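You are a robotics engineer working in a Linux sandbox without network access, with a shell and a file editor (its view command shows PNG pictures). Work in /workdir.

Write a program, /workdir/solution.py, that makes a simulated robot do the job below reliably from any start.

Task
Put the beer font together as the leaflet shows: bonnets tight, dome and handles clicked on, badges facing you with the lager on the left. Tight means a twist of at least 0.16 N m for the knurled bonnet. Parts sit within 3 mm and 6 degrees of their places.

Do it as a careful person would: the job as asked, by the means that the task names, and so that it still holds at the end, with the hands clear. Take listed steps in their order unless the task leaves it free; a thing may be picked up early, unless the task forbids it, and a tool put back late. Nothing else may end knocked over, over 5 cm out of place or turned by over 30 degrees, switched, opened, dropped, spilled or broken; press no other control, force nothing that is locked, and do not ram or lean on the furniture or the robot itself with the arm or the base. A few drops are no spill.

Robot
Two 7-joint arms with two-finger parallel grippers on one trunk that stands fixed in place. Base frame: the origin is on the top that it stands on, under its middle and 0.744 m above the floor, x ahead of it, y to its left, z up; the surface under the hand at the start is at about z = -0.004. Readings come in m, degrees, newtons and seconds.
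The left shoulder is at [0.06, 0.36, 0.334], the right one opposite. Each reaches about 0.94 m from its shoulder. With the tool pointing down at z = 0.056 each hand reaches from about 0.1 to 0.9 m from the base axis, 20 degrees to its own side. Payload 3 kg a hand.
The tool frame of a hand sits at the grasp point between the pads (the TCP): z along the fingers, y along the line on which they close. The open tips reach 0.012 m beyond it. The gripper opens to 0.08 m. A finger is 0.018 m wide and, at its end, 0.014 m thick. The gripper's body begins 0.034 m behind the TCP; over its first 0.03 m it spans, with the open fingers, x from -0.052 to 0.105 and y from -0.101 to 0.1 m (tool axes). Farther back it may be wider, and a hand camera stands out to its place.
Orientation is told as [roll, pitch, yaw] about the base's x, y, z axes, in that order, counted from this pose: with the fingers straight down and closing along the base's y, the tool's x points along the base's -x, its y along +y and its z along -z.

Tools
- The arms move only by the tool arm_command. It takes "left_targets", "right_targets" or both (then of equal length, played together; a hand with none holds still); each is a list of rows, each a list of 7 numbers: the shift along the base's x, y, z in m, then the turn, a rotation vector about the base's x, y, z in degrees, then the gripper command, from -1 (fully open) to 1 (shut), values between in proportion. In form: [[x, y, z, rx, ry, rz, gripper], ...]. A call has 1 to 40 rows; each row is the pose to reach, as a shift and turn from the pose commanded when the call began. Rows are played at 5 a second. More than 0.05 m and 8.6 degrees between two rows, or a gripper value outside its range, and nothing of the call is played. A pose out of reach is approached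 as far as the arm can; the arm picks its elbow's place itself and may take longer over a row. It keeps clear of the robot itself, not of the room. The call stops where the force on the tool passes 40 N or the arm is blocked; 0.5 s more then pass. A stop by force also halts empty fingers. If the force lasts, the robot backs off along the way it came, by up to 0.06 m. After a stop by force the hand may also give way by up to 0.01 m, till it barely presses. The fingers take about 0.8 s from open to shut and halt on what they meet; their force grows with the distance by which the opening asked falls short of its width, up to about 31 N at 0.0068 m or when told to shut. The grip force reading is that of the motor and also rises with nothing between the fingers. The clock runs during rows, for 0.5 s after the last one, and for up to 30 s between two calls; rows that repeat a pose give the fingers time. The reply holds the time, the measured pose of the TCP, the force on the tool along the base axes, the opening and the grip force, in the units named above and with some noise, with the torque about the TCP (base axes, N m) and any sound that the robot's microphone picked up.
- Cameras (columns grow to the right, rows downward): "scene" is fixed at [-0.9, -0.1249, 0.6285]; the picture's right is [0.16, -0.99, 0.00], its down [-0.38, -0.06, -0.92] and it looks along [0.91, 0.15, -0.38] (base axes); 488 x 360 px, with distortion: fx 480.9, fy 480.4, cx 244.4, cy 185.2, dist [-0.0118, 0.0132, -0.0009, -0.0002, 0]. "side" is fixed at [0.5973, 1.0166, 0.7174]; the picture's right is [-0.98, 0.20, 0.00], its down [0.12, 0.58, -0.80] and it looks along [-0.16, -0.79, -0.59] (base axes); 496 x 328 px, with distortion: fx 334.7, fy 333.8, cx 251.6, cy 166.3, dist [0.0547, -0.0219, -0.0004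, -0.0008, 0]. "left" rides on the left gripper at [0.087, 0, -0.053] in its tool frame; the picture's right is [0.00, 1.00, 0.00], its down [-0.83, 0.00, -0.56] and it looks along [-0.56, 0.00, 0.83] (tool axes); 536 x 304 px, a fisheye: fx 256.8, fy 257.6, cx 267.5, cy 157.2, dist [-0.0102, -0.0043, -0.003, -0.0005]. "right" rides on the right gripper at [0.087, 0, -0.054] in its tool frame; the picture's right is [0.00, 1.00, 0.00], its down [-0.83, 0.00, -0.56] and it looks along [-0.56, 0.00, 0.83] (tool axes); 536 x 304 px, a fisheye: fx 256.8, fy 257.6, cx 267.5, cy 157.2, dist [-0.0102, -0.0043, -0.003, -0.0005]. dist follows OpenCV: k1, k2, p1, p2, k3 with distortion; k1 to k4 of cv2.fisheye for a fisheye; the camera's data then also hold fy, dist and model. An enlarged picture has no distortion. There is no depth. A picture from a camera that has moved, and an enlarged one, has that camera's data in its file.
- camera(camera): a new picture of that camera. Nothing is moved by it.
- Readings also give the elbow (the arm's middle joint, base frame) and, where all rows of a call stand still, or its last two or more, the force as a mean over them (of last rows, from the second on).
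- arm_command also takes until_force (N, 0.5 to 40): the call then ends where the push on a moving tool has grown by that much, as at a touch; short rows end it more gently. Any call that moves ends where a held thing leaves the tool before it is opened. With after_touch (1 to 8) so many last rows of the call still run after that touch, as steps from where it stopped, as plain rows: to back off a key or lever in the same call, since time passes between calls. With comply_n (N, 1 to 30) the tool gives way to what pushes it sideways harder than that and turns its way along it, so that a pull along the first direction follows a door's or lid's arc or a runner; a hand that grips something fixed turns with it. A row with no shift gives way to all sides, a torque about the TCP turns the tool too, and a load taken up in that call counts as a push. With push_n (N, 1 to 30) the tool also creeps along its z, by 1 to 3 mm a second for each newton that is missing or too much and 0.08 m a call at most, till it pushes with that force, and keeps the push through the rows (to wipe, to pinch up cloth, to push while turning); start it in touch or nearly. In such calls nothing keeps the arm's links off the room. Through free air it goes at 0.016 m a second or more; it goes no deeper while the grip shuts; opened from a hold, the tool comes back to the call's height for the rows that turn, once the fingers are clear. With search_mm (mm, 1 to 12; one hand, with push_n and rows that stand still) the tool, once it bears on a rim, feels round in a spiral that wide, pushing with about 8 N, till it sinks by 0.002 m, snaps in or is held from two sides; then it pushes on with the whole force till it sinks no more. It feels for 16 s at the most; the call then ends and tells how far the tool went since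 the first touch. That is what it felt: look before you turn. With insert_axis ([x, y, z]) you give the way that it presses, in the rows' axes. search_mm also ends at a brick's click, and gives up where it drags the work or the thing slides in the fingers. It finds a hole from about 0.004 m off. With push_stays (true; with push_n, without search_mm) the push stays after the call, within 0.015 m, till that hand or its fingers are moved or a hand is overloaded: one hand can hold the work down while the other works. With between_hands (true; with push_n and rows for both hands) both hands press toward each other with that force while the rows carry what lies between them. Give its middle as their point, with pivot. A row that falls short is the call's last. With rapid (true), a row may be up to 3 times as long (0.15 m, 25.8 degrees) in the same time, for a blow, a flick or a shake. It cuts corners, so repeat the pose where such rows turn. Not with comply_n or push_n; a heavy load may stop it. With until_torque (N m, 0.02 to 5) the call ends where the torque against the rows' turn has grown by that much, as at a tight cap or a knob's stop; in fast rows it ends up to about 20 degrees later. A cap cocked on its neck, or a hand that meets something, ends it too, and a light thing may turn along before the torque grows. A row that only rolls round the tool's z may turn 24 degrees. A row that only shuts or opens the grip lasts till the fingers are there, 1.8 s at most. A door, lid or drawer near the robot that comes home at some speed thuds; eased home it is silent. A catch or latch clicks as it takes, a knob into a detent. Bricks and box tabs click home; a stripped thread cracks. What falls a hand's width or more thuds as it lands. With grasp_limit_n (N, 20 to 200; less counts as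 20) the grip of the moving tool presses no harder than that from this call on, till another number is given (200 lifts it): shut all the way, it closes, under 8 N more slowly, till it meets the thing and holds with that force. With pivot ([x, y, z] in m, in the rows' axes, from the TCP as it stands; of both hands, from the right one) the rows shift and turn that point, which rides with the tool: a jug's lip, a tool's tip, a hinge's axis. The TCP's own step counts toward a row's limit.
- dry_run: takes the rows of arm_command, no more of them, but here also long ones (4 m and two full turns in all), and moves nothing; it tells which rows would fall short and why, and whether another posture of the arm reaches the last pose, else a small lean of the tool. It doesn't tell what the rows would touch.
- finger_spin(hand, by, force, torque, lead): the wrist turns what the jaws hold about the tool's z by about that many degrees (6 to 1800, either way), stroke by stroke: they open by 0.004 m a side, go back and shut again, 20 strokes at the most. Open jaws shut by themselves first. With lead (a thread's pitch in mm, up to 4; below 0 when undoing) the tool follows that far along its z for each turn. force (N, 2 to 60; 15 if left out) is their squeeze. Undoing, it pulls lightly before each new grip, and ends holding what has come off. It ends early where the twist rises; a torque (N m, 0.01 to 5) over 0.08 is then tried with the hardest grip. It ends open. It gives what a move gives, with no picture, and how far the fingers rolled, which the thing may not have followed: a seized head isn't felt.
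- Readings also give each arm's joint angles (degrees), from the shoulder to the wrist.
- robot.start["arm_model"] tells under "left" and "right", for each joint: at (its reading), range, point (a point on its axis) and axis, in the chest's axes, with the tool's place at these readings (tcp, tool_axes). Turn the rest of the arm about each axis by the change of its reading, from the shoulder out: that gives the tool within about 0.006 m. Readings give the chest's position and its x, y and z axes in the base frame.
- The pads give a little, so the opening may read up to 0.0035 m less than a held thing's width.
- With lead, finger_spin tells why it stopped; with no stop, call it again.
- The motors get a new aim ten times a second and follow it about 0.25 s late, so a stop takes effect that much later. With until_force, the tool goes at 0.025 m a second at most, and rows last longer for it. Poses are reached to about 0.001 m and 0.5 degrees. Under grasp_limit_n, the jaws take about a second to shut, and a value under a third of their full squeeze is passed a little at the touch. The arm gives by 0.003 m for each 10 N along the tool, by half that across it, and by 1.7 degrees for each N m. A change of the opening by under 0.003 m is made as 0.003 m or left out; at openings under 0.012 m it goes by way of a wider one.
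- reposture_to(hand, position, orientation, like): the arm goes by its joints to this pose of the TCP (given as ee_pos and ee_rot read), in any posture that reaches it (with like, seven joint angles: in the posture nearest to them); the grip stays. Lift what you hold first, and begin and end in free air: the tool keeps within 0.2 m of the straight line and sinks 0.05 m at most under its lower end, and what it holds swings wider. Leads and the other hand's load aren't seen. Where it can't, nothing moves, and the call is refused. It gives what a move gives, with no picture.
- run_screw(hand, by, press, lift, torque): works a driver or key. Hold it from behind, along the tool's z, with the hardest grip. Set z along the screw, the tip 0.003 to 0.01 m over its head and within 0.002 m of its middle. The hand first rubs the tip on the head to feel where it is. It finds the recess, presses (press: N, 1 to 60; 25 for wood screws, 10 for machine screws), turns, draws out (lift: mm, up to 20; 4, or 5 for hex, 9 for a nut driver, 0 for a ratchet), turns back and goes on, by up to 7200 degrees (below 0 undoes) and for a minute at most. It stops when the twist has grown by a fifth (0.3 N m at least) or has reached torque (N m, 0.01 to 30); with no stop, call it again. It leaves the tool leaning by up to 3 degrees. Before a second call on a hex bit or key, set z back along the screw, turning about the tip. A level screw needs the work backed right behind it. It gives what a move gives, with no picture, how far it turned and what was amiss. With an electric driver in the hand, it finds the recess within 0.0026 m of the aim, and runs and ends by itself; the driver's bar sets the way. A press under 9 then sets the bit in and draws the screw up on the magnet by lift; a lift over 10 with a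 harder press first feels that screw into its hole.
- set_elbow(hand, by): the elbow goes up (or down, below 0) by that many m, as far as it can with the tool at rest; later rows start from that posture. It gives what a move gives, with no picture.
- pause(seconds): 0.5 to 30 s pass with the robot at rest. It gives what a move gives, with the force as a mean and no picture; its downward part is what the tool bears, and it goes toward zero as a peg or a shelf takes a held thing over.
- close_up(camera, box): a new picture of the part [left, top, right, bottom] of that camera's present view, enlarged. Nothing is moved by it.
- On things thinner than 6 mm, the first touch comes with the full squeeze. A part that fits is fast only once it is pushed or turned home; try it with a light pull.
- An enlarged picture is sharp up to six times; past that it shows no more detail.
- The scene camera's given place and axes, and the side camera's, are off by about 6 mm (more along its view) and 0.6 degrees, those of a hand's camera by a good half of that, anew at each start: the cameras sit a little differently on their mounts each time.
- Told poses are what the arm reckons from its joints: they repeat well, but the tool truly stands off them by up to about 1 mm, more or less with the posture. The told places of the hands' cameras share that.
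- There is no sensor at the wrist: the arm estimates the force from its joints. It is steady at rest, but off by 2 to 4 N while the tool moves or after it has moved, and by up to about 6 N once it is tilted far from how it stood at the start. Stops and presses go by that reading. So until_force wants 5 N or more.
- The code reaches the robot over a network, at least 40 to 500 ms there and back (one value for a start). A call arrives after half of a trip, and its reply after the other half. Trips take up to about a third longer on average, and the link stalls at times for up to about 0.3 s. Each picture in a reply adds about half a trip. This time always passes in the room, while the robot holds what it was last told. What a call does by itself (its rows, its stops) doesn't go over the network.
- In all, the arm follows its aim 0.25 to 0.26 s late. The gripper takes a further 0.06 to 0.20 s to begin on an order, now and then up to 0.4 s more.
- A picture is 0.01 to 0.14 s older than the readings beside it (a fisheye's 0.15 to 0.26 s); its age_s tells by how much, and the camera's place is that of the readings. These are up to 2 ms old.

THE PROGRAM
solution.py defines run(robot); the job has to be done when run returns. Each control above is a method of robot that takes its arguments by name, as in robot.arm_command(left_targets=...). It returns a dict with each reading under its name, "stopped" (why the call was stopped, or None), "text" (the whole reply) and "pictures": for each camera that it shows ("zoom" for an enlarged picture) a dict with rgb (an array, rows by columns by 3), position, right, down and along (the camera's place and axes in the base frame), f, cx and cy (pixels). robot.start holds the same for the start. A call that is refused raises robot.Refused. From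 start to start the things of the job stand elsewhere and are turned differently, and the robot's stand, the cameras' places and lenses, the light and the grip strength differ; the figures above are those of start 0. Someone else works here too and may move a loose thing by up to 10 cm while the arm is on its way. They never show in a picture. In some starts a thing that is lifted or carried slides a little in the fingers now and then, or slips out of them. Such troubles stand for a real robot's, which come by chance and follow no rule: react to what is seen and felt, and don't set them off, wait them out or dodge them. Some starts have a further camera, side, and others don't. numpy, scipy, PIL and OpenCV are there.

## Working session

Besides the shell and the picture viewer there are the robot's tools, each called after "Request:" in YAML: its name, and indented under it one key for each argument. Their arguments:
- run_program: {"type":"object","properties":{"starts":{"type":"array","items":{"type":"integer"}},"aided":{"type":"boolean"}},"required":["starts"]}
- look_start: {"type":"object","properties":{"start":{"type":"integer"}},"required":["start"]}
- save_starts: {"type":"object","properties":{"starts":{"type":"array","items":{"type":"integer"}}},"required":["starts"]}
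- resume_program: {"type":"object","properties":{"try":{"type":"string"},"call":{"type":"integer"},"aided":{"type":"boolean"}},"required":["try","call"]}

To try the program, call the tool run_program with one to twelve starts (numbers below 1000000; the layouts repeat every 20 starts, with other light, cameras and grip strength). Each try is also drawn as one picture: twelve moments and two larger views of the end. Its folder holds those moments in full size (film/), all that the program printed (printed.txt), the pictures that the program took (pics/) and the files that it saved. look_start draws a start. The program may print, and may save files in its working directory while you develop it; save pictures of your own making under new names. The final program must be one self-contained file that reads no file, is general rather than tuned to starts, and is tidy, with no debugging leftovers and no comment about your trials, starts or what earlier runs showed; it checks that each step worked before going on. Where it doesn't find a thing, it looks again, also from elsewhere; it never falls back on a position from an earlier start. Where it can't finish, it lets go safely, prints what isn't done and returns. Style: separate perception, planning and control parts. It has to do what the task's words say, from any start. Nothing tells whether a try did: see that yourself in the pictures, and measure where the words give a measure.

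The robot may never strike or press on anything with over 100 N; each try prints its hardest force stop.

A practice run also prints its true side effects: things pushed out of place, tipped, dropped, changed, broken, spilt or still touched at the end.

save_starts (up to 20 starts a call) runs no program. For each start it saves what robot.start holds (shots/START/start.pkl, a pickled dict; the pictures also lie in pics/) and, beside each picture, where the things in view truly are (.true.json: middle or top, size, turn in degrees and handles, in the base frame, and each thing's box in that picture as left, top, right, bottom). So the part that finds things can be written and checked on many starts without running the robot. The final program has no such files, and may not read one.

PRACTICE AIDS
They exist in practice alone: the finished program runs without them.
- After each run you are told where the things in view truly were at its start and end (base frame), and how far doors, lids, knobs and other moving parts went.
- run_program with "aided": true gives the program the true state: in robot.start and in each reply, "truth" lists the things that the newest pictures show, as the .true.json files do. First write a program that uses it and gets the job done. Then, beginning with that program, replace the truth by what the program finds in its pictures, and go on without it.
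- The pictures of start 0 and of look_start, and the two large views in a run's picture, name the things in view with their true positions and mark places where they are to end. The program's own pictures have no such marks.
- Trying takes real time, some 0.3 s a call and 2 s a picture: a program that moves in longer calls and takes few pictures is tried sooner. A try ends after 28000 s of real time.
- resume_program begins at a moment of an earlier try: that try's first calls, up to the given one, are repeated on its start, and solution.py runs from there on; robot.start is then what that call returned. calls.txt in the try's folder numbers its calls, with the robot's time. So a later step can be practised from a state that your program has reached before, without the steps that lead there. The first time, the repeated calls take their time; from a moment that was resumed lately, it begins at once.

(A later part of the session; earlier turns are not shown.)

```bash
cd /workdir && wc -l src/*.py dev/*.py dev/*.sh && cat src/a_head.py src/b_solids.py src/c_parts.py
```

```text
    98 src/a_head.py
   210 src/b_solids.py
   157 src/c_parts.py
   166 src/d_view.py
   144 src/e_fit.py
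   250 src/f_find.py
   105 src/g_kin.py
   188 src/h_space.py
   398 src/i_plan.py
   204 src/m_control.py
    96 src/n_scout.py
   196 src/o_fitter.py
    93 src/p_job.py
    56 dev/base.py
    12 dev/cv.py
   117 dev/dbg.py
    15 dev/e1.py
    17 dev/e2.py
    37 dev/e3.py
    53 dev/e4.py
    19 dev/e5.py
    33 dev/lib.py
    69 dev/m1.py
    24 dev/m2.py
    32 dev/m3.py
    23 dev/m4.py
    17 dev/m5.py
    12 dev/map.py
    12 dev/mont.py
    11 dev/st.py
    21 dev/t10.py
    39 dev/t11.py
     6 dev/t2.py
    33 dev/t3.py
    22 dev/t4.py
    17 dev/t5.py
    13 dev/t6.py
    30 dev/t7.py
     6 dev/t8.py
    20 dev/t9.py
    19 dev/tab.py
    21 dev/tm.py
     8 dev/tr.py
    20 dev/vw.py
    31 dev/why.py
    16 dev/x1.py
    24 dev/x2.py
    16 dev/xb.py
     2 dev/build.sh
     1 dev/env.sh
     4 dev/lg.sh
     6 dev/res.sh
  3239 total
"""Assembles the beer font in the order of its leaflet.

The file has five parts: geometry, shapes, perception, planning and control, then the job.
Lengths are in metres and angles in degrees, but for the shapes, which are drawn in millimetres.
"""
import contextlib
import functools
import itertools
import math
from typing import NamedTuple

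import cv2
import numpy as np
from scipy.linalg import block_diag
from scipy.sparse.csgraph import dijkstra
from scipy.spatial.distance import cdist
from scipy.spatial.transform import Rotation

MM = 0.001
UP = np.array([0.0, 0.0, 1.0])
DOWNWARD = np.diag([-1.0, 1, -1, 1])


# ======================================================================================
# Geometry
# ======================================================================================

def shift(x, y=None, z=None):
    """A pure translation, as a 4 x 4 pose."""
    pose = np.eye(4)
    pose[:3, 3] = x if y is None else (x, y, z)
    return pose


def turn(axis, degrees):
    """A pure rotation about a named or given axis, as a 4 x 4 pose."""
    if isinstance(axis, str):
        axis = np.eye(3)["xyz".index(axis)]
    pose = np.eye(4)
    pose[:3, :3] = cv2.Rodrigues(unit(np.asarray(axis, float)) * math.radians(degrees))[0]
    return pose


def inverse(pose):
    result = np.eye(4)
    result[:3, :3] = pose[:3, :3].T
    result[:3, 3] = -pose[:3, :3].T @ pose[:3, 3]
    return result


def apply(pose, points):
    return np.asarray(points, float) @ pose[:3, :3].T + pose[:3, 3]


def length(vectors):
    return np.linalg.norm(vectors, axis=-1)


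def unit(vectors):
    return vectors / np.maximum(length(vectors), 1e-12)[..., None]


def nudged(pose, step):
    """The pose shifted by step[:3] and turned about its own origin by step[3:6] (radians)."""
    result = pose.copy()
    result[:3, :3] = cv2.Rodrigues(np.array(step[3:6], float))[0] @ pose[:3, :3]
    result[:3, 3] += step[:3]
    return result


def difference(start, end):
    """The step for which nudged(start, step) is end."""
    spin = Rotation.from_matrix(end[:3, :3] @ start[:3, :3].T).as_rotvec()
    return np.concatenate([end[:3, 3] - start[:3, 3], spin])


def angle_between(a, b):
    return math.degrees(math.acos(np.clip(unit(a) @ unit(b), -1, 1)))


def heading(vector):
    return math.degrees(math.atan2(vector[1], vector[0]))


def wrapped(degrees):
    return (degrees + 180) % 360 - 180


def lattice(*axes):
    """Every combination of the given values, one to a row."""
    return np.stack(np.meshgrid(*axes, indexing="ij"), -1).reshape(-1, len(axes)).astype(float)


def span(reach, step):
    """Evenly spaced values from -reach to reach, zero among them."""
    count = int(round(reach / step))
    return np.arange(-count, count + 1) * step


# ======================================================================================
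# Shapes
# ======================================================================================

def line_points(a, b, spacing):
    """Points along a straight edge, with the edge's direction at each."""
    count = int(round(length(b - a) / spacing))
    points = a + ((np.arange(count) + 0.5) / max(count, 1))[:, None] * (b - a)
    return points, np.tile(unit(b - a), (count, 1))


class Lathe:
    """A body of revolution about z, from (radius, height) pairs. Rings are visible creases."""

    def __init__(self, profile, rings=(), pose=None, outlined=True):
        self.profile = np.array(profile, float)
        self.rings = rings
        self.pose = np.eye(4) if pose is None else pose
        self.into = inverse(self.pose)
        self.outlined = outlined
        self.cones = [(*a, *b) for a, b in zip(self.profile, self.profile[1:]) if b[1] > a[1]]

    @staticmethod
    def circle(radius, height, spacing):
        angles = np.linspace(0, 2 * math.pi, max(12, int(2 * math.pi * radius / spacing)), False)
        outward = np.stack([np.cos(angles), np.sin(angles), 0 * angles], 1)
        return outward * radius + height * UP, np.cross(UP, outward), outward

    def edges(self, eye, spacing):
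        """Yields the points and directions of the edges that may show from the eye."""
        for radius, height in self.rings:
            yield self.circle(radius, height, spacing)[:2]
        if not self.outlined:
            return
        closed = np.vstack([[0, self.profile[0, 1]], self.profile, [0, self.profile[-1, 1]]])
        for before, corner, after in zip(closed, closed[1:], closed[2:]):
            if corner[0] > 0 and tuple(corner) not in self.rings:
                points, along, outward = self.circle(*corner, spacing)
                faces = [((outward * side[1] - UP * side[0]) * (eye - points)).sum(1) > 0
                         for side in (corner - before, after - corner)]
                yield points[faces[0] != faces[1]], along[faces[0] != faces[1]]
        for r0, z0, r1, z1 in self.cones:
            cosine = (r0 + (r1 - r0) * (eye[2] - z0) / (z1 - z0)) / max(length(eye[:2]), 1e-6)
            for sign in (-1, 1) if abs(cosine) < 1 else ():
                angle = math.atan2(eye[1], eye[0]) + sign * math.acos(cosine)
                outward = np.array([math.cos(angle), math.sin(angle), 0])
                yield line_points(outward * r0 + UP * z0, outward * r1 + UP * z1, spacing)

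    def hides(self, points, eye, skin):
        """Which points have this body, grown by skin, between them and the eye."""
        hidden = np.zeros(len(points), bool)
        ray = eye - points
        rise = np.where(np.abs(ray[:, 2]) < 1e-9, 1e-9, ray[:, 2])
        for r0, z0, r1, z1 in self.cones:
            ends = (np.array([[z0 - skin], [z1 + skin]]) - points[:, 2]) / rise
            first, last = np.maximum(ends.min(0), 0), np.minimum(ends.max(0), 1)
            slope = (r1 - r0) / (z1 - z0)
            radius, growth = r0 + skin + slope * (points[:, 2] - z0), slope * rise
            a = (ray[:, :2] ** 2).sum(1) - growth ** 2
            b = (ray[:, :2] * points[:, :2]).sum(1) - radius * growth
            c = (points[:, :2] ** 2).sum(1) - radius ** 2
            for t in (first, last, np.clip(-b / np.maximum(a, 1e-9), first, last)):
                hidden |= (first < last) & (a * t * t + 2 * b * t + c < 0)
        return hidden

    def distance(self, points):
        radius, height = length(points[:, :2]), points[:, 2]
        nearest = np.full(len(points), np.inf)
        for r0, z0, r1, z1 in self.cones:
            level = np.clip(height, z0, z1)
            aside = np.maximum(radius - r0 - (r1 - r0) * (level - z0) / (z1 - z0), 0)
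            nearest = np.minimum(nearest, np.hypot(aside, height - level))
        return nearest

    def corners(self):
        radius = self.profile[:, 0].max()
        return lattice((-radius, radius), (-radius, radius), self.profile[[0, -1], 1])

    def surface(self, spacing):
        levels = [np.linspace((r0, z0), (r1, z1), int((z1 - z0) / spacing) + 2)
                  for r0, z0, r1, z1 in self.cones]
        return np.vstack([self.circle(*level, spacing)[0]
                          for level in np.unique(np.vstack(levels), axis=0)])


class Block:
    """A box between two values on each axis. With rim, the edges of its top always show."""

    def __init__(self, xs, ys, zs, rim=False, pose=None, outlined=True):
        self.bounds = np.sort(np.array([xs, ys, zs], float), 1).T
        self.rim = rim
        self.pose = np.eye(4) if pose is None else pose
        self.into = inverse(self.pose)
        self.outlined = outlined

    def edges(self, eye, spacing):
        facing = np.array([eye < self.bounds[0], eye > self.bounds[1]])
        for (along, u, v), i, j in itertools.product(((0, 1, 2), (1, 0, 2), (2, 0, 1)),
                                                     (0, 1), (0, 1)):
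            on_rim = self.rim and along != 2 and j == 1
            if on_rim or (self.outlined and facing[i, u] != facing[j, v]):
                ends = self.bounds.copy()
                ends[:, u], ends[:, v] = self.bounds[i, u], self.bounds[j, v]
                yield line_points(ends[0], ends[1], spacing)

    def hides(self, points, eye, skin):
        ray = eye - points
        grown = self.bounds + np.array([[-skin], [skin]])
        ends = (grown[:, None] - points) / np.where(np.abs(ray) < 1e-9, 1e-9, ray)
        return np.maximum(ends.min(0).max(1), 0) < np.minimum(ends.max(0).min(1), 1)

    def distance(self, points):
        return length(points - np.clip(points, *self.bounds))

    def corners(self):
        return lattice(*self.bounds.T)

    def surface(self, spacing):
        points = lattice(*(np.linspace(a, b, int((b - a) / spacing) + 2) for a, b in self.bounds.T))
        return points[(points[:, None] == self.bounds).any((1, 2))]


class Lines:
    """Straight edges that show on a body, each given by its two ends. They take up no room."""

    def __init__(self, ends):
        self.ends = np.array(ends, float)
        self.pose = self.into = np.eye(4)

    def edges(self, eye, spacing):
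        return [line_points(a, b, spacing) for a, b in self.ends]

    def hides(self, points, eye, skin):
        return np.zeros(len(points), bool)

    def distance(self, points):
        return np.full(len(points), np.inf)

    def corners(self):
        return self.ends.reshape(-1, 3)

    def surface(self, spacing):
        return self.corners()


class Thing:
    """A list of solids at a pose in the room and at some scale."""

    def __init__(self, kind, solids, pose, scale=1.0):
        self.kind, self.solids, self.pose, self.scale = kind, solids, pose, scale

    @property
    def origin(self):
        return self.pose[:3, 3]

    @property
    def axis(self):
        return self.pose[:3, 2]

    def at(self, pose, scale=None):
        return Thing(self.kind, self.solids, pose, scale or self.scale)

    def point(self, *drawn):
        """Where points of the drawing lie in the room."""
        drawn = np.array(drawn[0] if len(drawn) == 1 else drawn, float)
        return apply(self.pose, drawn * self.scale * MM)

    def frame(self, x, y, z):
        return self.pose @ shift(np.array([x, y, z]) * self.scale * MM)

    def drawn(self, points):
        """Where points of the room lie in the drawing."""
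        return apply(inverse(self.pose), points) / (self.scale * MM)

    def corners(self):
        return self.point(np.vstack([apply(s.pose, s.corners()) for s in self.solids]))

    def surface(self, spacing):
        return self.point(np.vstack([apply(s.pose, s.surface(spacing / MM)) for s in self.solids]))

    def ball(self):
        """The middle and radius of a ball that holds the thing."""
        corners = self.corners()
        middle = (corners.min(0) + corners.max(0)) / 2
        return middle, length(corners - middle).max()

    def distance(self, points):
        drawn = self.drawn(points)
        return np.min([s.distance(apply(s.into, drawn)) for s in self.solids],
                      0) * self.scale * MM

    def hides(self, points, eye, skin=-0.1):
        drawn, eye = self.drawn(points), self.drawn(eye)
        return np.any([s.hides(apply(s.into, drawn), apply(s.into, eye), skin)
                       for s in self.solids], 0)

    def outline(self, eye, spacing, others=()):
        """The points and directions of the edges that show from the eye."""
        points, along = [np.zeros((0, 3))], [np.zeros((0, 3))]
        for solid in self.solids:
            for edge in solid.edges(apply(solid.into, self.drawn(eye)), spacing / MM):
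                points.append(self.point(apply(solid.pose, edge[0])))
                along.append(edge[1] @ (self.pose @ solid.pose)[:3, :3].T)
        points, along = np.vstack(points), np.vstack(along)
        hidden = self.hides(points, eye)
        for other in others:
            hidden |= other.hides(points, eye, skin=0.5)
        return points[~hidden], along[~hidden]


# The font stands on the origin of its drawing. Its taps point along -x, and +y is on the left.
SIDES = {"left": 1, "right": -1}
PLATE_TOP, RACK_TOP, COLUMN_TOP, SLOT_TOP, TAP_TOP = 6.2, 9.5, 234.0, 222.0, 211.7
TRAY_X, TAP_X, TAP_Y = -105.0, -75.0, 62.0


def walls(x, y, thickness, height, pose=None):
    """Four walls whose outer faces lie so far from their middle."""
    return [Block(xs, ys, (1, height), pose=pose, outlined=False) for side in (1, -1)
            for xs, ys in (((side * (x - thickness), side * x), (-y, y)),
                           ((-x, x), (side * (y - thickness), side * y)))]


def tap_shape(pose=None):
    return Lathe([(5.5, 138), (8.4, 180), (14, 180), (14, 201.4), (12, 201.4), (12, TAP_TOP)],
                 [(12, TAP_TOP), (9.9, TAP_TOP), (14, 201.4)], pose)


def font_shape():
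    solids = [Block((-165, 45), (-110, 110), (0.3, 4.5)),
              Block((-162, 42), (-107, 107), (4.5, PLATE_TOP), outlined=False),
              *walls(49, 94, 3, 11, shift(TRAY_X, 0, 0)),
              Lathe([(36, 5), (36, 10), (25, 18), (25, COLUMN_TOP)],
                    [(25, COLUMN_TOP), (21.9, COLUMN_TOP)]),
              Lathe([(17, -100), (19, -98), (19, 98), (17, 100)],
                    pose=shift(0, 0, 190) @ turn("x", 90))]
    for side in SIDES.values():
        solids += [Block((-7.6, 7.6), (side * 32.4, side * 91.6), (205, SLOT_TOP)),
                   tap_shape(shift(TAP_X, side * TAP_Y, 0)),
                   Lathe([(8, TAP_X), (8, 0)], pose=shift(0, side * TAP_Y, 190) @ turn("y", 90))]
        solids += [Lathe([(3.5, 5), (3.5, 6.4)], [(3.5, 6.4)], shift(x, side * 95, 0), False)
                   for x in (-35, 30)]
    return solids


def rack_shape():
    solids = [Block((-60, 60), (-115, 115), (0, RACK_TOP), rim=True)]
    solids += [Block((-42, -28), (y - 29, y + 29), (RACK_TOP, 22), outlined=False)
               for y in (-50, 50)]
    solids += [Lathe([(r, RACK_TOP), (r, 17)], [(r, 17), (r - 3.7, 17)], shift(35, y, 0))
               for r, y in ((15.8, 85), (15.8, 30), (13.2, -30), (13.2, -85))]
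    return solids


def leaflet_shape():
    return [Block((0, 185), (-202, 202), (0, 1)),
            Block((0, 2), (-202, 202), (0, 290), pose=turn("y", 27)),
            Block((132, 185), (-190, 190), (1, 250), outlined=False)]


def tray_shape():
    corners = np.array([(45.3, 90.5), (-45.3, 90.5), (-45.3, -90.5), (45.3, -90.5)])
    return [Block((-45, 45), (-90, 90), (0, 2), outlined=False), *walls(45, 90, 2.7, 24),
            Lines([[(*a, 23.8), (*b, 23.8)] for a, b in zip(corners, np.roll(corners, 1, 0))])]


class Kind:
    """What is known of a kind of thing.

    Its colour is a range each of redness, yellowness and brightness, and shows at the probes.
    It is sought in steps of grain. Each rest is a way to lie on a level top, with the turn about
    the vertical after which it looks the same; the usual rests come first.
    """

    def __init__(self, solids, colour, probes, grain, rests, usual=1):
        self.solids, self.colour, self.probes = solids, colour, np.array(probes, float)
        self.grain, self.rests, self.usual = grain * MM, rests, usual


def upright(period=0):
    return np.eye(4), period


def lying(radius, middle, tilt=90):
    return shift(0, 0, radius) @ turn("y", tilt) @ shift(0, 0, -middle), 180


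def upturned(height, period=0):
    return shift(0, 0, height) @ turn("y", 180), period


BLACK = ((-0.25, 0.3), (-0.3, 0.3), (0, 0.55))
HOLE = ((-0.5, 1.0), (-0.5, 1.0), (0, 0.42))
PAPER = ((-0.1, 0.1), (-0.1, 0.1), (0.6, 9))
WHITE = ((-0.15, 0.19), (-0.15, 0.21), (0.68, 9))
STEEL = ((-0.2, 0.17), (-0.2, 0.3), (0.4, 9))
RED = ((0.68, 9), (-0.6, 0.6), (0.4, 9))
COPPER = ((0.38, 1.1), (0.05, 1.7), (0.4, 9))
YELLOW = ((0.1, 0.7), (0.55, 9), (0.7, 9))
GREEN = ((-9, -0.03), (0.2, 9), (0.25, 9))
BADGE = [Block((-4, 4), (-25.9, 25.9), (0, 57.8), rim=True)]

# Things are sought in this order, so that the plainer ones keep their places from the others.
KINDS = {
    "plate": Kind([Block((-105, 105), (-110, 110), (0.3, 4.5))], BLACK,
                  lattice((0, -80, 80), (0, -80, 80), [5]), 8, [upright(90)]),
    "grid": Kind([Block((-41, 41), (-86, 86), (0, 3.5)), Lathe([(8, 3.5), (8, 19.6)], [(8, 19.6)])],
                 BLACK, lattice((0, -30, 30), (0, -75, 75), [3]), 6, [upright(180)]),
    "tray": Kind(tray_shape(), STEEL, lattice((0, -25, 25), (0, -65, 65), [8]), 6,
                 [upright(180), upturned(24, 180)]),
    "dome": Kind([Lathe([(20.5, 0), (20.5, 8.3), (26, 8.3), (26, 19.2), (20, 23), (11, 26.5),
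                         (0, 28)], [(26, 19.2)])], COPPER,
                 lattice((0, -12, 12), (0, -12, 12), [20]), 3, [upright(), lying(26, 14), upturned(28)]),
    "lager badge": Kind(BADGE, YELLOW, lattice([0], (0, -20, 20), (50, 25)), 3,
                        [upright(180), lying(4, 29)]),
    "cider badge": Kind(BADGE, GREEN, lattice([0], (0, -20, 20), (50, 25)), 3,
                        [upright(180), lying(4, 29)]),
    "seal": Kind([Lathe([(7.7, 0), (7.7, 9)], [(7.7, 9), (3.8, 9)])], RED,
                 lattice((4, -4), (4, -4), [9]), 1.6, [upright(), lying(7.7, 4.5)]),
    "bonnet": Kind([Lathe([(17, 0), (17, 14.7)], [(17, 14.7), (6.8, 14.7)])], HOLE,
                   lattice((0, -2.5, 2.5), (0, -2.5, 2.5), [14]), 2.2,
                   [upright(), lying(17, 7.4), upturned(14.7)]),
    "piston": Kind([Lathe([(8, 0), (8, 15), (6, 15), (6, 48), (5.3, 50)], [(5.3, 50), (8, 15)])],
                   WHITE, lattice([0], [0], (25, 5, 14, 36, 46)), 2.6,
                   [upright(), lying(7.4, 25, 93.5), upturned(50)], 2),
    "handle": Kind([Lathe([(10.45, 0), (10.45, 18), (12.7, 65.4), (7.8, 71.8)])], BLACK,
                   lattice([0], [0], (36, 6, 20, 52, 65)), 2.8,
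                   [upright(), lying(12.4, 36, 87), upturned(72)], 2),
}

# The hand is drawn in the tool frame.
HAND_BODY = [Block((-23, 23), (-101, 101), (-65, -34)), Block((-32, 32), (-101, 101), (-105, -65)),
             Block((-24, 24), (-90, 90), (-145, -105)), Block((-52, -23), (-18, 18), (-92, -50)),
             Block((32, 72), (-8, 8), (-112, -75)), Block((72, 112), (-16, 16), (-98, -64)),
             Block((72, 105), (-16, 16), (-64, -48))]
PAD_MIDDLE, PAD_HALF = 3.2, 8.8


def finger_shape(opening):
    half = opening / MM / 2
    return [Block((-x, x), (side * (half + inner), side * (half + outer)), zs)
            for side in (1, -1)
            for x, inner, outer, zs in ((PAD_HALF, 0, 14, (-5.6, 12)), (10, 6, 20, (-16, -5.6)),
                                        (10.5, 11, 27, (-34, -16)))]


def pad_edges(opening):
    """The edges of the finger pads that the hand's own camera sees."""
    ends = np.array([[(8.8, 9.1, -5), (8.8, 9.1, 8.5)], [(8.8, 0, -5.4), (8.8, 9, -5.4)],
                     [(8.8, 0, 9.9), (8.8, 8, 9.9)], [(-8, 8.1, -5.4), (8, 8.1, -5.4)],
                     [(-8.8, 0, -5.4), (-8.8, 7, -5.4)]]) + [0, opening / MM / 2, 0]
    return [Lines(ends), Lines(ends * [1, -1, 1])]


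def stand_shape():
    """The fixed parts of the robot, in the base frame: its mast and the feet of its arms."""
    solids = [Lathe([(58, -12), (58, 60), (45, 60), (45, 95)], pose=shift(-15, 0, 0)),
              Block((-140, 62), (-32, 32), (88, 120)),
              Lathe([(27, 0), (27, 900)], pose=shift(-24, 0, 100) @ turn("y", -11))]
    for side in SIDES.values():
        foot = shift(60, side * 360, 0)
        solids += [Block((-150, 97), (-93, 93), (-12, 1), pose=foot),
                   Block((-155, -20), (-92, 92), (0, 75), pose=foot),
                   Lathe([(82, 0), (74, 50), (60, 140), (58, 215)], pose=foot)]
    return solids
```

```bash
cd /workdir && cat src/d_view.py src/e_fit.py
```

```text
# ======================================================================================
# Perception
# ======================================================================================

def sample(image, pixels):
    """The image's values at the pixels, which may be an array of any shape."""
    flat = np.ascontiguousarray(pixels, np.float32).reshape(-1, 2)
    padded = np.resize(flat, (len(flat) // 1024 + 1, 1024, 2))
    values = cv2.remap(image, padded, None, cv2.INTER_LINEAR, borderMode=cv2.BORDER_REPLICATE)
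    values = values.reshape(-1, *image.shape[2:])[:len(flat)]
    return values.reshape(*pixels.shape[:-1], *image.shape[2:])


class View:
    """An enlarged picture, which is free of distortion, with the pose of its camera."""

    def __init__(self, picture, camera, tool, opening):
        self.rgb = picture["rgb"]
        self.focal = picture["f"]
        self.centre = np.array([picture["cx"], picture["cy"]])
        self.told = shift(picture["position"])
        axes = np.column_stack([picture["right"], picture["down"], picture["along"]])
        self.told[:3, :3] = Rotation.from_matrix(axes).as_matrix()
        self.camera, self.tool, self.opening = camera, tool, opening
        self.hand = [Thing("hand", finger_shape(opening) + HAND_BODY[:1], tool)]
        self.levels, self.fields = [], {}
        self.smooth = cv2.blur(self.rgb, (3, 3))
        self.light = np.clip(np.percentile(self.smooth[::4, ::4, 0], 70), 110, 190)
        self.clear = np.ones(self.rgb.shape[:2], np.float32)

    @property
    def pose(self):
        return self.told @ self.camera.correction

    @property
    def eye(self):
        return self.pose[:3, 3]

    def project(self, points):
        pose = self.pose
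        local = (points - pose[:3, 3]) @ pose[:3, :3]
        return self.centre + self.focal * local[..., :2] / np.maximum(local[..., 2:], 1e-4)

    def rays(self, pixels):
        flat = (np.asarray(pixels, float) - self.centre) / self.focal
        return np.concatenate([flat, np.ones_like(flat[..., :1])], -1) @ self.pose[:3, :3].T

    def at_height(self, pixels, height):
        rays = self.rays(pixels)
        return self.eye + rays * ((height - self.eye[2]) / np.minimum(rays[..., 2:], -1e-3))

    def contains(self, pixels, border=3):
        size = np.array(self.rgb.shape[1::-1])
        return ((pixels >= border) & (pixels <= size - 1 - border)).all(-1)

    def shows(self, middle, radius):
        return self.contains(self.project(middle), -radius / self.pixel_size(middle))

    def cover(self, things):
        """Leaves out the parts of the picture that these things fill."""
        for thing in things:
            for solid in thing.solids:
                points = thing.point(apply(solid.pose, solid.surface(25)))
                points = points[apply(inverse(self.pose), points)[:, 2] > 0.02]
                if len(points):
                    hull = cv2.convexHull(self.project(points).astype(np.int32))
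                    cv2.fillConvexPoly(self.clear, hull, 0)
        self.fields.clear()

    def seen(self, pixels):
        return sample(self.clear, pixels) * self.contains(pixels)

    def pixel_size(self, point):
        return max(apply(inverse(self.pose), point)[2], 0.03) / self.focal

    def normals(self, points, along):
        """The unit normals, in the picture, of edges through the points."""
        step = unit(self.project(points + along * 1e-4) - self.project(points))
        return np.stack([-step[:, 1], step[:, 0]], 1)

    def level(self, index):
        """The picture halved so many times, its dark tones stretched and its colours deepened."""
        if not self.levels:
            tones = 26 * np.sqrt(self.rgb.astype(np.float32) + 20)
            hues = cv2.GaussianBlur(tones - tones.mean(2, keepdims=True), (0, 0), 1.0)
            self.levels.append(cv2.GaussianBlur(tones, (0, 0), 0.7) + 2 * hues)
        while len(self.levels) <= index:
            self.levels.append(cv2.pyrDown(self.levels[-1]))
        return self.levels[index]

    def tinted(self, points, colour):
        """For each point: whether it has a colour in that range, and whether it is seen at all."""
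        pixels = self.project(points)
        seen = self.seen(pixels) > 0.9
        red, green, blue = ((5.0 + sample(self.smooth, pixels[seen])) / self.camera.cast).T
        found = np.stack([np.log(red / green), np.log(green / blue),
                          np.maximum(red, green) / self.light], 1)
        result = np.array([seen, seen], float)
        low, high = np.transpose(colour)
        result[0, seen] = ((found > low) & (found < high)).all(1)
        return result

    def field(self, index):
        """For each pixel of a level: the doubled direction of its edge, and whether it counts."""
        if index not in self.fields:
            dx = cv2.Scharr(self.level(index), cv2.CV_32F, 1, 0, scale=1 / 32)
            dy = cv2.Scharr(self.level(index), cv2.CV_32F, 0, 1, scale=1 / 32)
            xx, yy, xy = (dx * dx).sum(2), (dy * dy).sum(2), (dx * dy).sum(2)
            energy = xx + yy
            floor = (2 * np.median(energy) + 0.5 * cv2.GaussianBlur(energy, (0, 0), 3)
                     + (self.level(index).mean(2) / 85) ** 3)
            gain = 0.8 / (energy + floor) + 0.5 / (energy + floor + 1500)
            edges = np.dstack([(xx - yy) * gain, 2 * xy * gain])
            edges -= 0.7 * cv2.GaussianBlur(edges, (0, 0), 8)  # wood grain runs one way all over
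            counts = np.pad(self.clear[::2 ** index, ::2 ** index][1:-1, 1:-1], 1)[..., None]
            self.fields[index] = np.dstack([edges * counts, counts])
        return self.fields[index]

    def agreement(self, points, along, offsets, tolerance):
        """For each offset: how much of the edges the picture bears out, and how much it shows."""
        index = int(np.clip(math.log2(tolerance / self.pixel_size(points.mean(0))) + 0.5, 0, 5))
        nx, ny = self.normals(points, along).T
        weight = length(np.cross(along, unit(points - self.eye)))
        wanted = (np.stack([nx * nx - ny * ny, 2 * nx * ny, 1 + 0 * nx]) * weight).T
        local = (apply(inverse(self.pose), points).T.astype(np.float32)[:, None]
                 + (offsets @ self.pose[:3, :3]).T.astype(np.float32)[:, :, None])
        focal, cx, cy = np.float32([self.focal, *self.centre]) / 2 ** index
        gain = focal / np.maximum(local[2], 1e-3)
        found = cv2.remap(self.field(index), local[0] * gain + cx, local[1] * gain + cy,
                          cv2.INTER_LINEAR)
        sums = np.einsum("opc,pc->co", found, wanted.astype(np.float32))
        return np.array([sums[0] + sums[1], sums[2]])

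    def snap(self, points, along, reach):
        """Finds the picture's edge near each point: its pixel, its normal and a weight."""
        reach = max(reach / self.pixel_size(points.mean(0)), 2.0)
        index = int(np.clip(math.log2(reach / 5), 0, 4))
        stride = 2 ** index
        steps = span(reach / stride + 2, 1.0)
        pixels, normals = self.project(points), self.normals(points, along)
        across = pixels[:, None] / stride + steps[:, None] * normals[:, None]
        sideways = span(2, 1.0)[:, None, None, None] * (normals[:, None, ::-1] * [1, -1])
        colours = sample(self.level(index), across + sideways).mean(0)
        slope = length(colours[:, 2:] - colours[:, :-2]) / 2
        before, here, after = slope[:, :-2], slope[:, 1:-1], slope[:, 2:]
        nearness = np.exp(-(steps[2:-2] * stride / reach) ** 2)
        merit = np.where((here >= before) & (here > after), here / (here + 15) * nearness, 0)
        pick = np.arange(len(points)), merit.argmax(1)
        before, here, after = before[pick], here[pick], after[pick]
        fine = np.clip(0.5 * (after - before) / np.maximum(2 * here - before - after, 1e-6), -1, 1)
        found = pixels + ((steps[2:-2][pick[1]] + fine) * stride)[:, None] * normals
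        weight = (merit[pick] > 0) * here ** 2 / (here ** 2 + 36) * self.seen(found)
        return found, normals, weight

    def edge_planes(self, points, along, reach):
        """The planes through the eye and the edges found near the points, with weights."""
        found, normals, weight = self.snap(points, along, reach)
        planes = np.cross(self.rays(found), self.rays(found + normals[:, ::-1] * [1, -1]))
        return unit(planes), weight

    def outline(self, thing, spacing, others=()):
        points, along = thing.outline(self.eye, spacing, [*others, *self.hand])
        inside = self.contains(self.project(points))
        return points[inside], along[inside]


def match(thing, views, offsets, tolerance, others=(), samples=400):
    """From 0 to 1, how well the views show the thing's edges, for each offset from its place."""
    middle, radius = thing.ball()
    sums, most = np.zeros((2, len(offsets))), 1
    for view in views:
        rows = np.flatnonzero(view.contains(view.project(middle + offsets),
                                            -0.4 * radius / view.pixel_size(middle)))
        if not len(rows):
            continue
        points, along = thing.outline(view.eye, max(1.3 * tolerance, radius / 16),
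                                      [*others, *view.hand])
        if len(points):
            some = np.linspace(0, len(points) - 1, min(samples, len(points))).astype(int)
            for part in np.array_split(rows, len(rows) // 4000 + 1):
                sums[:, part] += view.agreement(points[some], along[some], offsets[part], tolerance)
            most = max(most, len(some))
    return sums[0] / (sums[1] + 0.2 * most)


def grade(thing, views, tolerance, others=()):
    """From 0 to 1, how well the views show the thing's edges. Its worst side counts for more."""
    middle, radius = thing.ball()
    sums, most = np.zeros((2, 4)), 1
    for view in views:
        if not view.shows(middle, 0.4 * radius):
            continue
        points, along = thing.outline(view.eye, radius / 20, [*others, *view.hand])
        outward = np.cross(along, points - view.eye)
        outward *= np.sign((outward * (points - middle)).sum(1))[:, None]
        across = np.cross(unit(middle - view.eye), thing.pose[:3, 1])
        sides = np.round(np.arctan2(outward @ across, outward @ thing.pose[:3, 1]) * 2 / math.pi) % 4
        for side in np.unique(sides):
            sums[:, int(side)] += view.agreement(points[sides == side], along[sides == side],
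                                                 np.zeros((1, 3)), tolerance)[:, 0]
        most = max(most, len(points))
    overall = sums[0].sum() / (sums[1].sum() + most * min(0.05 * len(views), 0.5))
    return 0.6 * overall + 0.4 * ((sums[0] + 4 * overall) / (sums[1] + 4)).min()


def best_match(guesses, views, offsets, tolerance, others=()):
    """The guess, shifted by one of the offsets, that the views bear out best."""
    scores = np.array([match(guess, views, offsets, tolerance, others) for guess in guesses])
    guess, offset = np.unravel_index(scores.argmax(), scores.shape)
    return guesses[guess].at(shift(offsets[offset]) @ guesses[guess].pose)


def freedom(millimetres, degrees=0, percent=0.0, axes=DOWNWARD):
    """How far a thing may be from its guess: along and about the axes of a pose, and in size."""
    spread = np.diag([*np.broadcast_to(millimetres, 3) * MM,
                      *np.radians(np.broadcast_to(degrees, 3)), percent / 100])
    return block_diag(axes[:3, :3], axes[:3, :3], 1) @ spread


def edge_errors(thing, view, reach, others):
    """How far the thing's edges lie from those in a view.

    Returns the errors, their weights, the size of a pixel, and how the errors change with the
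    thing's pose and size (7 columns) and with the camera's pose on its mount (6 columns).
    """
    points, along = view.outline(thing, thing.ball()[1] / 36, others)
    if len(points) < 4:
        return None
    planes, weight = view.edge_planes(points, along, reach)
    lever, ray, axes = points - thing.origin, points - view.eye, view.pose[:3, :3]
    return ((ray * planes).sum(1), weight, np.full(len(ray), view.pixel_size(points.mean(0))),
            np.column_stack([planes, np.cross(lever, planes), (lever * planes).sum(1)]),
            -np.hstack([planes @ axes, np.cross(ray, planes) @ axes]))


def robust_step(errors, weight, pixel, effect, reach, state):
    """The step that best removes the errors, for unknowns that should each stay within 1 of 0."""
    step = np.zeros(len(state))
    for share in (1, 0.7, 0.5, 0.35, 0.25, 0.25):
        spread = np.maximum(share * reach, 0.6 * pixel)
        trust = 0.2 * weight / (spread * (1 + ((errors + effect @ step) / spread) ** 2)) ** 2
        step = np.linalg.solve(effect.T @ (effect * trust[:, None]) + np.eye(len(state)),
                               -effect.T @ (errors * trust) - state)
    return step


def fit(thing, views, spread, reaches, others=()):
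    """The thing with its edges drawn onto those of the views, over shrinking reaches (mm)."""
    views = [view for view in views if view.shows(*thing.ball())]
    state, scale = np.zeros(7), thing.scale
    for reach in np.array(reaches) * MM:
        terms = [edge_errors(thing, view, reach, others) for view in views]
        if not any(terms):
            break
        errors, weight, pixel, effect, _ = map(np.concatenate, zip(*filter(None, terms)))
        step = robust_step(errors, weight, pixel, effect @ spread, reach, state)
        state += step
        thing = thing.at(nudged(thing.pose, spread @ step), scale * (1 + spread[6] @ state))
    return thing


def pads_in(view):
    return Thing("pads", pad_edges(view.opening), view.tool)


def colour_cast(views):
    """The colour that the white of the fingers has in these views."""
    colours = []
    for view in views:
        beside_pads = lattice([8.8], np.array([1, -1]) * (view.opening / MM / 2 + 11.5), span(3, 1))
        pixels = view.project(apply(view.tool, beside_pads * MM))
        colours.append(sample(view.smooth, pixels[view.contains(pixels)]))
    white = 5.0 + np.median(np.vstack(colours), 0)
    return white / white.max()


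def centre_camera(camera, views):
    """Sets a camera's place on its mount by where it sees its own finger pads."""
    pads = pads_in(views[0])
    offsets = lattice(span(0.01, 0.0008), span(0.01, 0.0008), span(0.015, 0.0015))
    seen = best_match([pads], views, offsets @ views[0].told[:3, :3].T, 0.0008)
    seen = fit(seen, views, freedom(3), (1, 0.5))
    camera.correction = shift((pads.origin - seen.origin) @ views[0].told[:3, :3])
    camera.cast = colour_cast(views)


def calibrate(font, font_views, pad_views, reaches):
    """Fits the font's pose and size together with the cameras' poses on their mounts."""
    cameras = list(dict.fromkeys(view.camera for view in font_views))
    spread = block_diag(freedom(20, (0, 0, 10), 10), *[freedom(3, 0.5)[:6, :6]] * len(cameras))
    state = np.zeros(len(spread))
    for reach in np.array(reaches) * MM:
        terms = []
        for view in font_views + pad_views:
            of_font = view in font_views
            found = (edge_errors(font, view, reach, ()) if of_font
                     else edge_errors(pads_in(view), view, 0.0006, ()))
            if found:
                effect = [found[3] * of_font] + [found[4] * (c is view.camera) for c in cameras]
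                terms.append((found[0], found[1] * (1 if of_font else 5), found[2],
                              np.hstack(effect) @ spread))
        step = robust_step(*map(np.concatenate, zip(*terms)), reach, state)
        state += step
        step = spread @ step
        font = font.at(nudged(font.pose, step), font.scale * (1 + step[6]))
        for camera, change in zip(cameras, step[7:].reshape(-1, 6)):
            camera.correction = camera.correction @ nudged(np.eye(4), change)
    return font
```

```bash
cd /workdir && cat src/f_find.py
```

```text
def tint_share(views, points, colour):
    """For each point, the share of the views in which it has the colour."""
    middle = points.mean(0)
    radius = length(points - middle).max() + 0.01
    hits, seen = sum((view.tinted(points, colour) for view in views if view.shows(middle, radius)),
                     np.zeros((2, len(points))))
    return hits / (seen + min(0.02 * len(views), 0.4))


def merit(thing, views, tolerance, others):
    """From 0 to 1, how well edges and colour together bear a thing out."""
    kind = KINDS[thing.kind]
    tint = tint_share(views, thing.point(kind.probes), kind.colour).mean()
    return grade(thing, views, tolerance, others) * min(1, 0.3 + tint)


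def resting(name, rest, scale):
    """A thing in one of its rests over the origin, in all the turns worth telling apart."""
    kind, (pose, period) = KINDS[name], rest
    pose = pose.copy()
    pose[:3, 3] *= scale * MM
    thing = Thing(name, kind.solids, pose, scale)
    count = math.ceil(math.radians(period) * thing.ball()[1] / (2.4 * kind.grain))
    return [thing.at(turn("z", yaw) @ pose) for yaw in np.linspace(0, period, count or 1, False)]


def sweep(name, rests, scale, views, spots, count):
    """So many of the likeliest guesses for a thing that rests on one of the spots."""
    kind, scores, guesses = KINDS[name], [], []
    for rest in rests:
        turns = resting(name, rest, scale)
        probes = np.array([guess.point(kind.probes) for guess in turns])
        height = probes[:, 0].mean(0)
        likely = spots[tint_share(views, spots + height, kind.colour) > 0.34]
        cells = np.floor(likely[:, :2] / (0.12 if height[2] > 0.018 else 0.4)) @ [1, 100]
        for cell in np.unique(cells):
            here = likely[cells == cell]
            middle = here.mean(0)
            table = np.array([match(guess.at(shift(middle) @ guess.pose), views, here - middle,
                                    kind.grain, samples=32) for guess in turns])
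            top = np.argsort(-table.max(0))[:1500]
            here, best, best_turn = here[top], table.max(0)[top], table.argmax(0)[top]
            points = here[:, None] + probes[best_turn]
            tint = tint_share(views, points.reshape(-1, 3), kind.colour).reshape(len(top), -1)
            best *= 0.2 + tint.mean(1)
            for _ in range(count):
                index = best.argmax()
                guess = turns[best_turn[index]]
                scores.append(best[index])
                guesses.append(guess.at(shift(here[index]) @ guess.pose))
                best[length(here - here[index]) < 5 * kind.grain] = -1
    return [guesses[index] for index in np.argsort(scores)[::-1][:count] if scores[index] > 0]


def is_round(thing):
    return isinstance(thing.solids[0], Lathe)


def is_lying(thing):
    return abs(thing.axis[2]) < 0.6


def spun(thing, axis, degrees):
    """The thing turned about an axis through its middle."""
    middle = thing.ball()[0]
    return thing.at(shift(middle) @ turn(axis, degrees) @ shift(-middle) @ thing.pose)


def home_in(thing, views, reach, finest, others, height=0.0):
    """Searches about a resting thing's place, from coarse to fine, then fits it to the views."""
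    axes = [UP, thing.pose[:3, 1]] if is_lying(thing) else [UP] * (not is_round(thing))
    tolerance = reach / 6
    offsets = lattice(span(reach, tolerance), span(reach, tolerance), span(height, 0.003))
    while True:
        angle = math.degrees(2 * tolerance / thing.ball()[1])
        guesses = [thing] + [spun(thing, axis, sign * angle) for axis in axes for sign in (1, -1)]
        thing = best_match(guesses, views, offsets, tolerance, others)
        if tolerance < finest * MM:
            break
        tolerance *= 0.6
        near = span(4 * tolerance, 0.8 * tolerance)
        offsets = lattice(near, near, span(min(height, tolerance), tolerance))
    tilt = 10 if is_lying(thing) else 1
    return fit(thing, views, freedom((5, 5, 2), (tilt, tilt, 10)),
               np.array([2.2, 1.6, 1, 1]) * finest, others)


def settle(guess, views, reach, finest, others, height=0.0):
    """Homes in on a guess, a lying one both ways round. Returns its merit and the fit."""
    fits = [home_in(spun(guess, UP, way), views, reach, finest, others, height)
            for way in ((0, 180) if is_lying(guess) else (0,))]
    return max(((merit(thing, views, 0.7 * finest * MM, others), thing) for thing in fits),
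               key=lambda pair: pair[0])


def find_in_hand(held, views):
    """A held part as the hand's own camera shows it, with its grade. It may have slid."""
    tool = views[0].tool
    steady = fit(held, views, freedom((0.5, 1, 0.7), (2, 0.3, 2), 1.5, tool), (2, 1.2, 0.7, 0.4))
    downhill = unit(tool[:3, 1] * tool[2, 1] - UP)
    offsets = lattice(np.arange(-8, 17) * MM, span(0.002, 0.001)) @ [
        downhill, np.cross(downhill, tool[:3, 1])]
    guesses = [steady.at(tool @ turn("y", angle) @ inverse(tool) @ held.pose, held.scale)
               for angle in span(24, 4)]
    slid = fit(best_match(guesses, views, offsets, 0.0007), views,
               freedom(1, (2, 2, 2), 1, tool), (1.2, 0.7, 0.4))
    grades = [grade(thing, views, 0.0004) for thing in (steady, slid)]
    return (grades[1], slid) if grades[1] > grades[0] + 0.08 else (grades[0], steady)


def find_seated(part, views, others):
    """A part as it sits at or over its seat, with its grade."""
    offsets = lattice(span(0.004, 0.001), span(0.004, 0.001), np.arange(-2, 26) * MM)
    fits = [fit(guess, views, freedom(2, 4), (2, 1.2, 0.7, 0.4), others)
            for guess in (part, best_match([part], views, offsets, 0.0008, others))]
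    grades = [grade(thing, views, 0.0004, others) for thing in fits]
    return (grades[1], fits[1]) if grades[1] > grades[0] + 0.08 else (grades[0], fits[0])


def find_font(views):
    """A first guess at the font, from its dark plate and then from its whole outline."""
    spots = lattice(np.arange(0, 0.75, 0.008), span(0.5, 0.008), [-0.005])
    guesses = [Thing("font", font_shape(), plate.pose @ turn("z", yaw + more)
                     @ shift(0.06 * scale, 0, 0), scale)
               for plate in sweep("plate", KINDS["plate"].rests, 1.0, views, spots, 2)
               for yaw, more, scale in lattice(range(0, 360, 90), (-2, 2), (0.96, 1.04))]
    near = span(0.016, 0.004)
    return best_match(guesses, views, lattice(near, near, span(0.008, 0.008)), 0.005)


def find_rack(font, views):
    guess = Thing("rack", rack_shape(), font.pose, font.scale)
    offsets = lattice(span(0.1, 0.004), span(0.1, 0.004) - 0.27, [0]) @ font.pose[:3, :3].T
    return fit(best_match([guess], views, offsets, 0.003), views, freedom((5, 5, 0), (0, 0, 5)),
               (4, 3, 1.5))


def find_leaflet(font, views):
    """The leaflet, which faces much as the font does, or None."""
    spots = font.origin + lattice(span(0.35, 0.008), span(0.6, 0.008), [0])

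    def paper(axes, drawn):
        points = spots[:, None] + np.array(drawn) * MM @ axes.T
        return tint_share(views, points.reshape(-1, 3), PAPER).reshape(len(spots), -1).mean(1)

    face, front = (lattice(xs, span(150, 75), [0]) for xs in ((10, 50, 100), [-30]))
    spots = spots[np.argsort(paper(font.pose[:3, :3], front) - paper(font.pose[:3, :3], face))[:400]]
    best, leaflet = 0.25, None
    for yaw, scale in lattice(span(9, 3), (0.95, 1.0, 1.05, 1.1)):
        guess = Thing("leaflet", leaflet_shape(), font.pose @ turn("z", yaw), scale)
        axes = guess.pose[:3, :3] * scale
        ends = paper(axes, lattice((4, 10), (-192, 192), [0])) - paper(axes, [(0, -218, 0), (0, 218, 0)])
        scores = match(guess, views, spots - font.origin, 0.006) + 0.3 * ends
        if scores.max() > best:
            best, leaflet = scores.max(), guess.at(shift(spots[scores.argmax()] - font.origin) @ guess.pose)
    return leaflet and fit(leaflet, views, freedom((10, 10, 0), (0, 0, 3), 3), (8, 6, 4, 3))


class Scene:
    """Where everything is believed to be."""

    def __init__(self, font, views):
        self.font = font
        self.stand = Thing("stand", stand_shape(), np.eye(4))
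        self.beyond = Thing("beyond", [Block((330, 900), (-900, 900), (0, 270))], font.pose)
        self.loose, self.fitted, self.leaflets = [], [], []
        self.mislaid, self.disproved = [], []
        self.mask(views)
        self.rack = find_rack(font, views)
        self.leaflets = list(filter(None, [find_leaflet(font, views)]))
        self.ground = [corner for thing in (font, self.rack, *self.leaflets)
                       for corner in thing.corners()] + [(0.1, 0.4, 0), (0.1, -0.4, 0)]

    @property
    def table(self):
        return self.font.origin[2]

    def things(self, without=None):
        everything = [self.font, self.rack, self.stand, self.beyond, *self.leaflets, *self.fitted,
                      *self.loose]
        return [thing for thing in everything if thing is not without]

    def near(self, thing, views, without=None):
        """The things that may hide some of this one in the views."""
        middle, radius = thing.ball()
        eyes = np.unique([view.eye.round(2) for view in views], axis=0)
        sight = np.linspace(middle, eyes, 30).reshape(-1, 3)
        return [other for other in self.things(without or thing)
                if other.distance(sight).min() < radius]

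    def mask(self, views):
        """Leaves the tall fixed things out of views of the table."""
        tall = [Thing(thing.kind, [solid for solid in thing.solids
                                   if apply(solid.pose, solid.corners())[:, 2].max() > 20],
                      thing.pose, thing.scale) for thing in (self.font, self.stand)]
        for view in views:
            view.clear[:] = 1
            view.cover([*tall, *self.leaflets, *view.hand])

    def within(self, spots):
        """Those spots that lie amid things seen to stand on the table, and so on the table."""
        hull = cv2.convexHull(np.array(self.ground)[:, :2].astype(np.float32))
        return spots[[cv2.pointPolygonTest(hull, tuple(spot[:2]), True) > 0.02 for spot in spots]]

    def beside(self, part, distance):
        """The loose parts of other kinds that come so near to this one, the nearest first."""
        gaps = {other: part.distance(other.surface(0.005)).min() for other in self.loose
                if other.kind != part.kind}
        return sorted((other for other in gaps if gaps[other] < distance), key=gaps.get)

    def spots(self, grain, around=None, radius=0.0):
        """Places on which a loose thing may rest, all over the table or around a point."""
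        step = 1.25 * grain
        if around is None:
            spots = lattice(np.arange(-0.28, 0.8, step), span(0.7, step), [self.table])
        else:
            spots = lattice(around[0] + span(radius, step), around[1] + span(radius, step),
                            [self.table])
        spots = spots[self.beyond.distance(spots) > 0.001]
        tops = {"font": PLATE_TOP, "rack": RACK_TOP, "tray": 2, "grid": 3.5}
        for base in self.things():
            if base.kind in tops:
                on = base.solids[0].distance(base.drawn(spots) * [1, 1, 0]) < 1
                spots[on, 2] = base.point(0, 0, tops[base.kind])[2]
        return spots

    def facing(self, badge):
        return badge if badge.pose[:3, 0] @ self.font.pose[:3, 0] > 0 else spun(badge, badge.axis, 180)

    def seek(self, name, views, count, spots, any_rest=False, without=None):
        """Up to so many things of a kind that the views show, with their merits, the best first."""
        kind, found = KINDS[name], []
        rests = kind.rests if any_rest else kind.rests[:kind.usual]
        taken = [thing for thing in self.things(without) if thing not in (self.font, self.rack)]
        for thing in taken:
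            if thing.kind in (name, "grid") and thing in self.loose:
                spots = spots[thing.distance(spots) > 0.004]
        fits = [settle(guess, views, 3 * kind.grain, 1.3, self.near(guess, views, without), 0.003)
                for guess in sweep(name, rests, self.font.scale, views, spots, 3 + 3 * count)]
        fits = [(score * 0.75 ** sum(length(ghost.ball()[0] - thing.ball()[0]) < 0.015
                                     for ghost in self.disproved), thing) for score, thing in fits]
        for score, thing in sorted(fits, key=lambda pair: -pair[0]):
            core = thing.point(kind.probes)
            if all((other.distance(core) < 0.002).mean() < 0.3
                   and length(other.ball()[0] - thing.ball()[0]) > 0.01 for other in taken):
                found.append((score, self.facing(thing) if name.endswith("badge") else thing))
                taken.append(thing)
        return found[:count]
```

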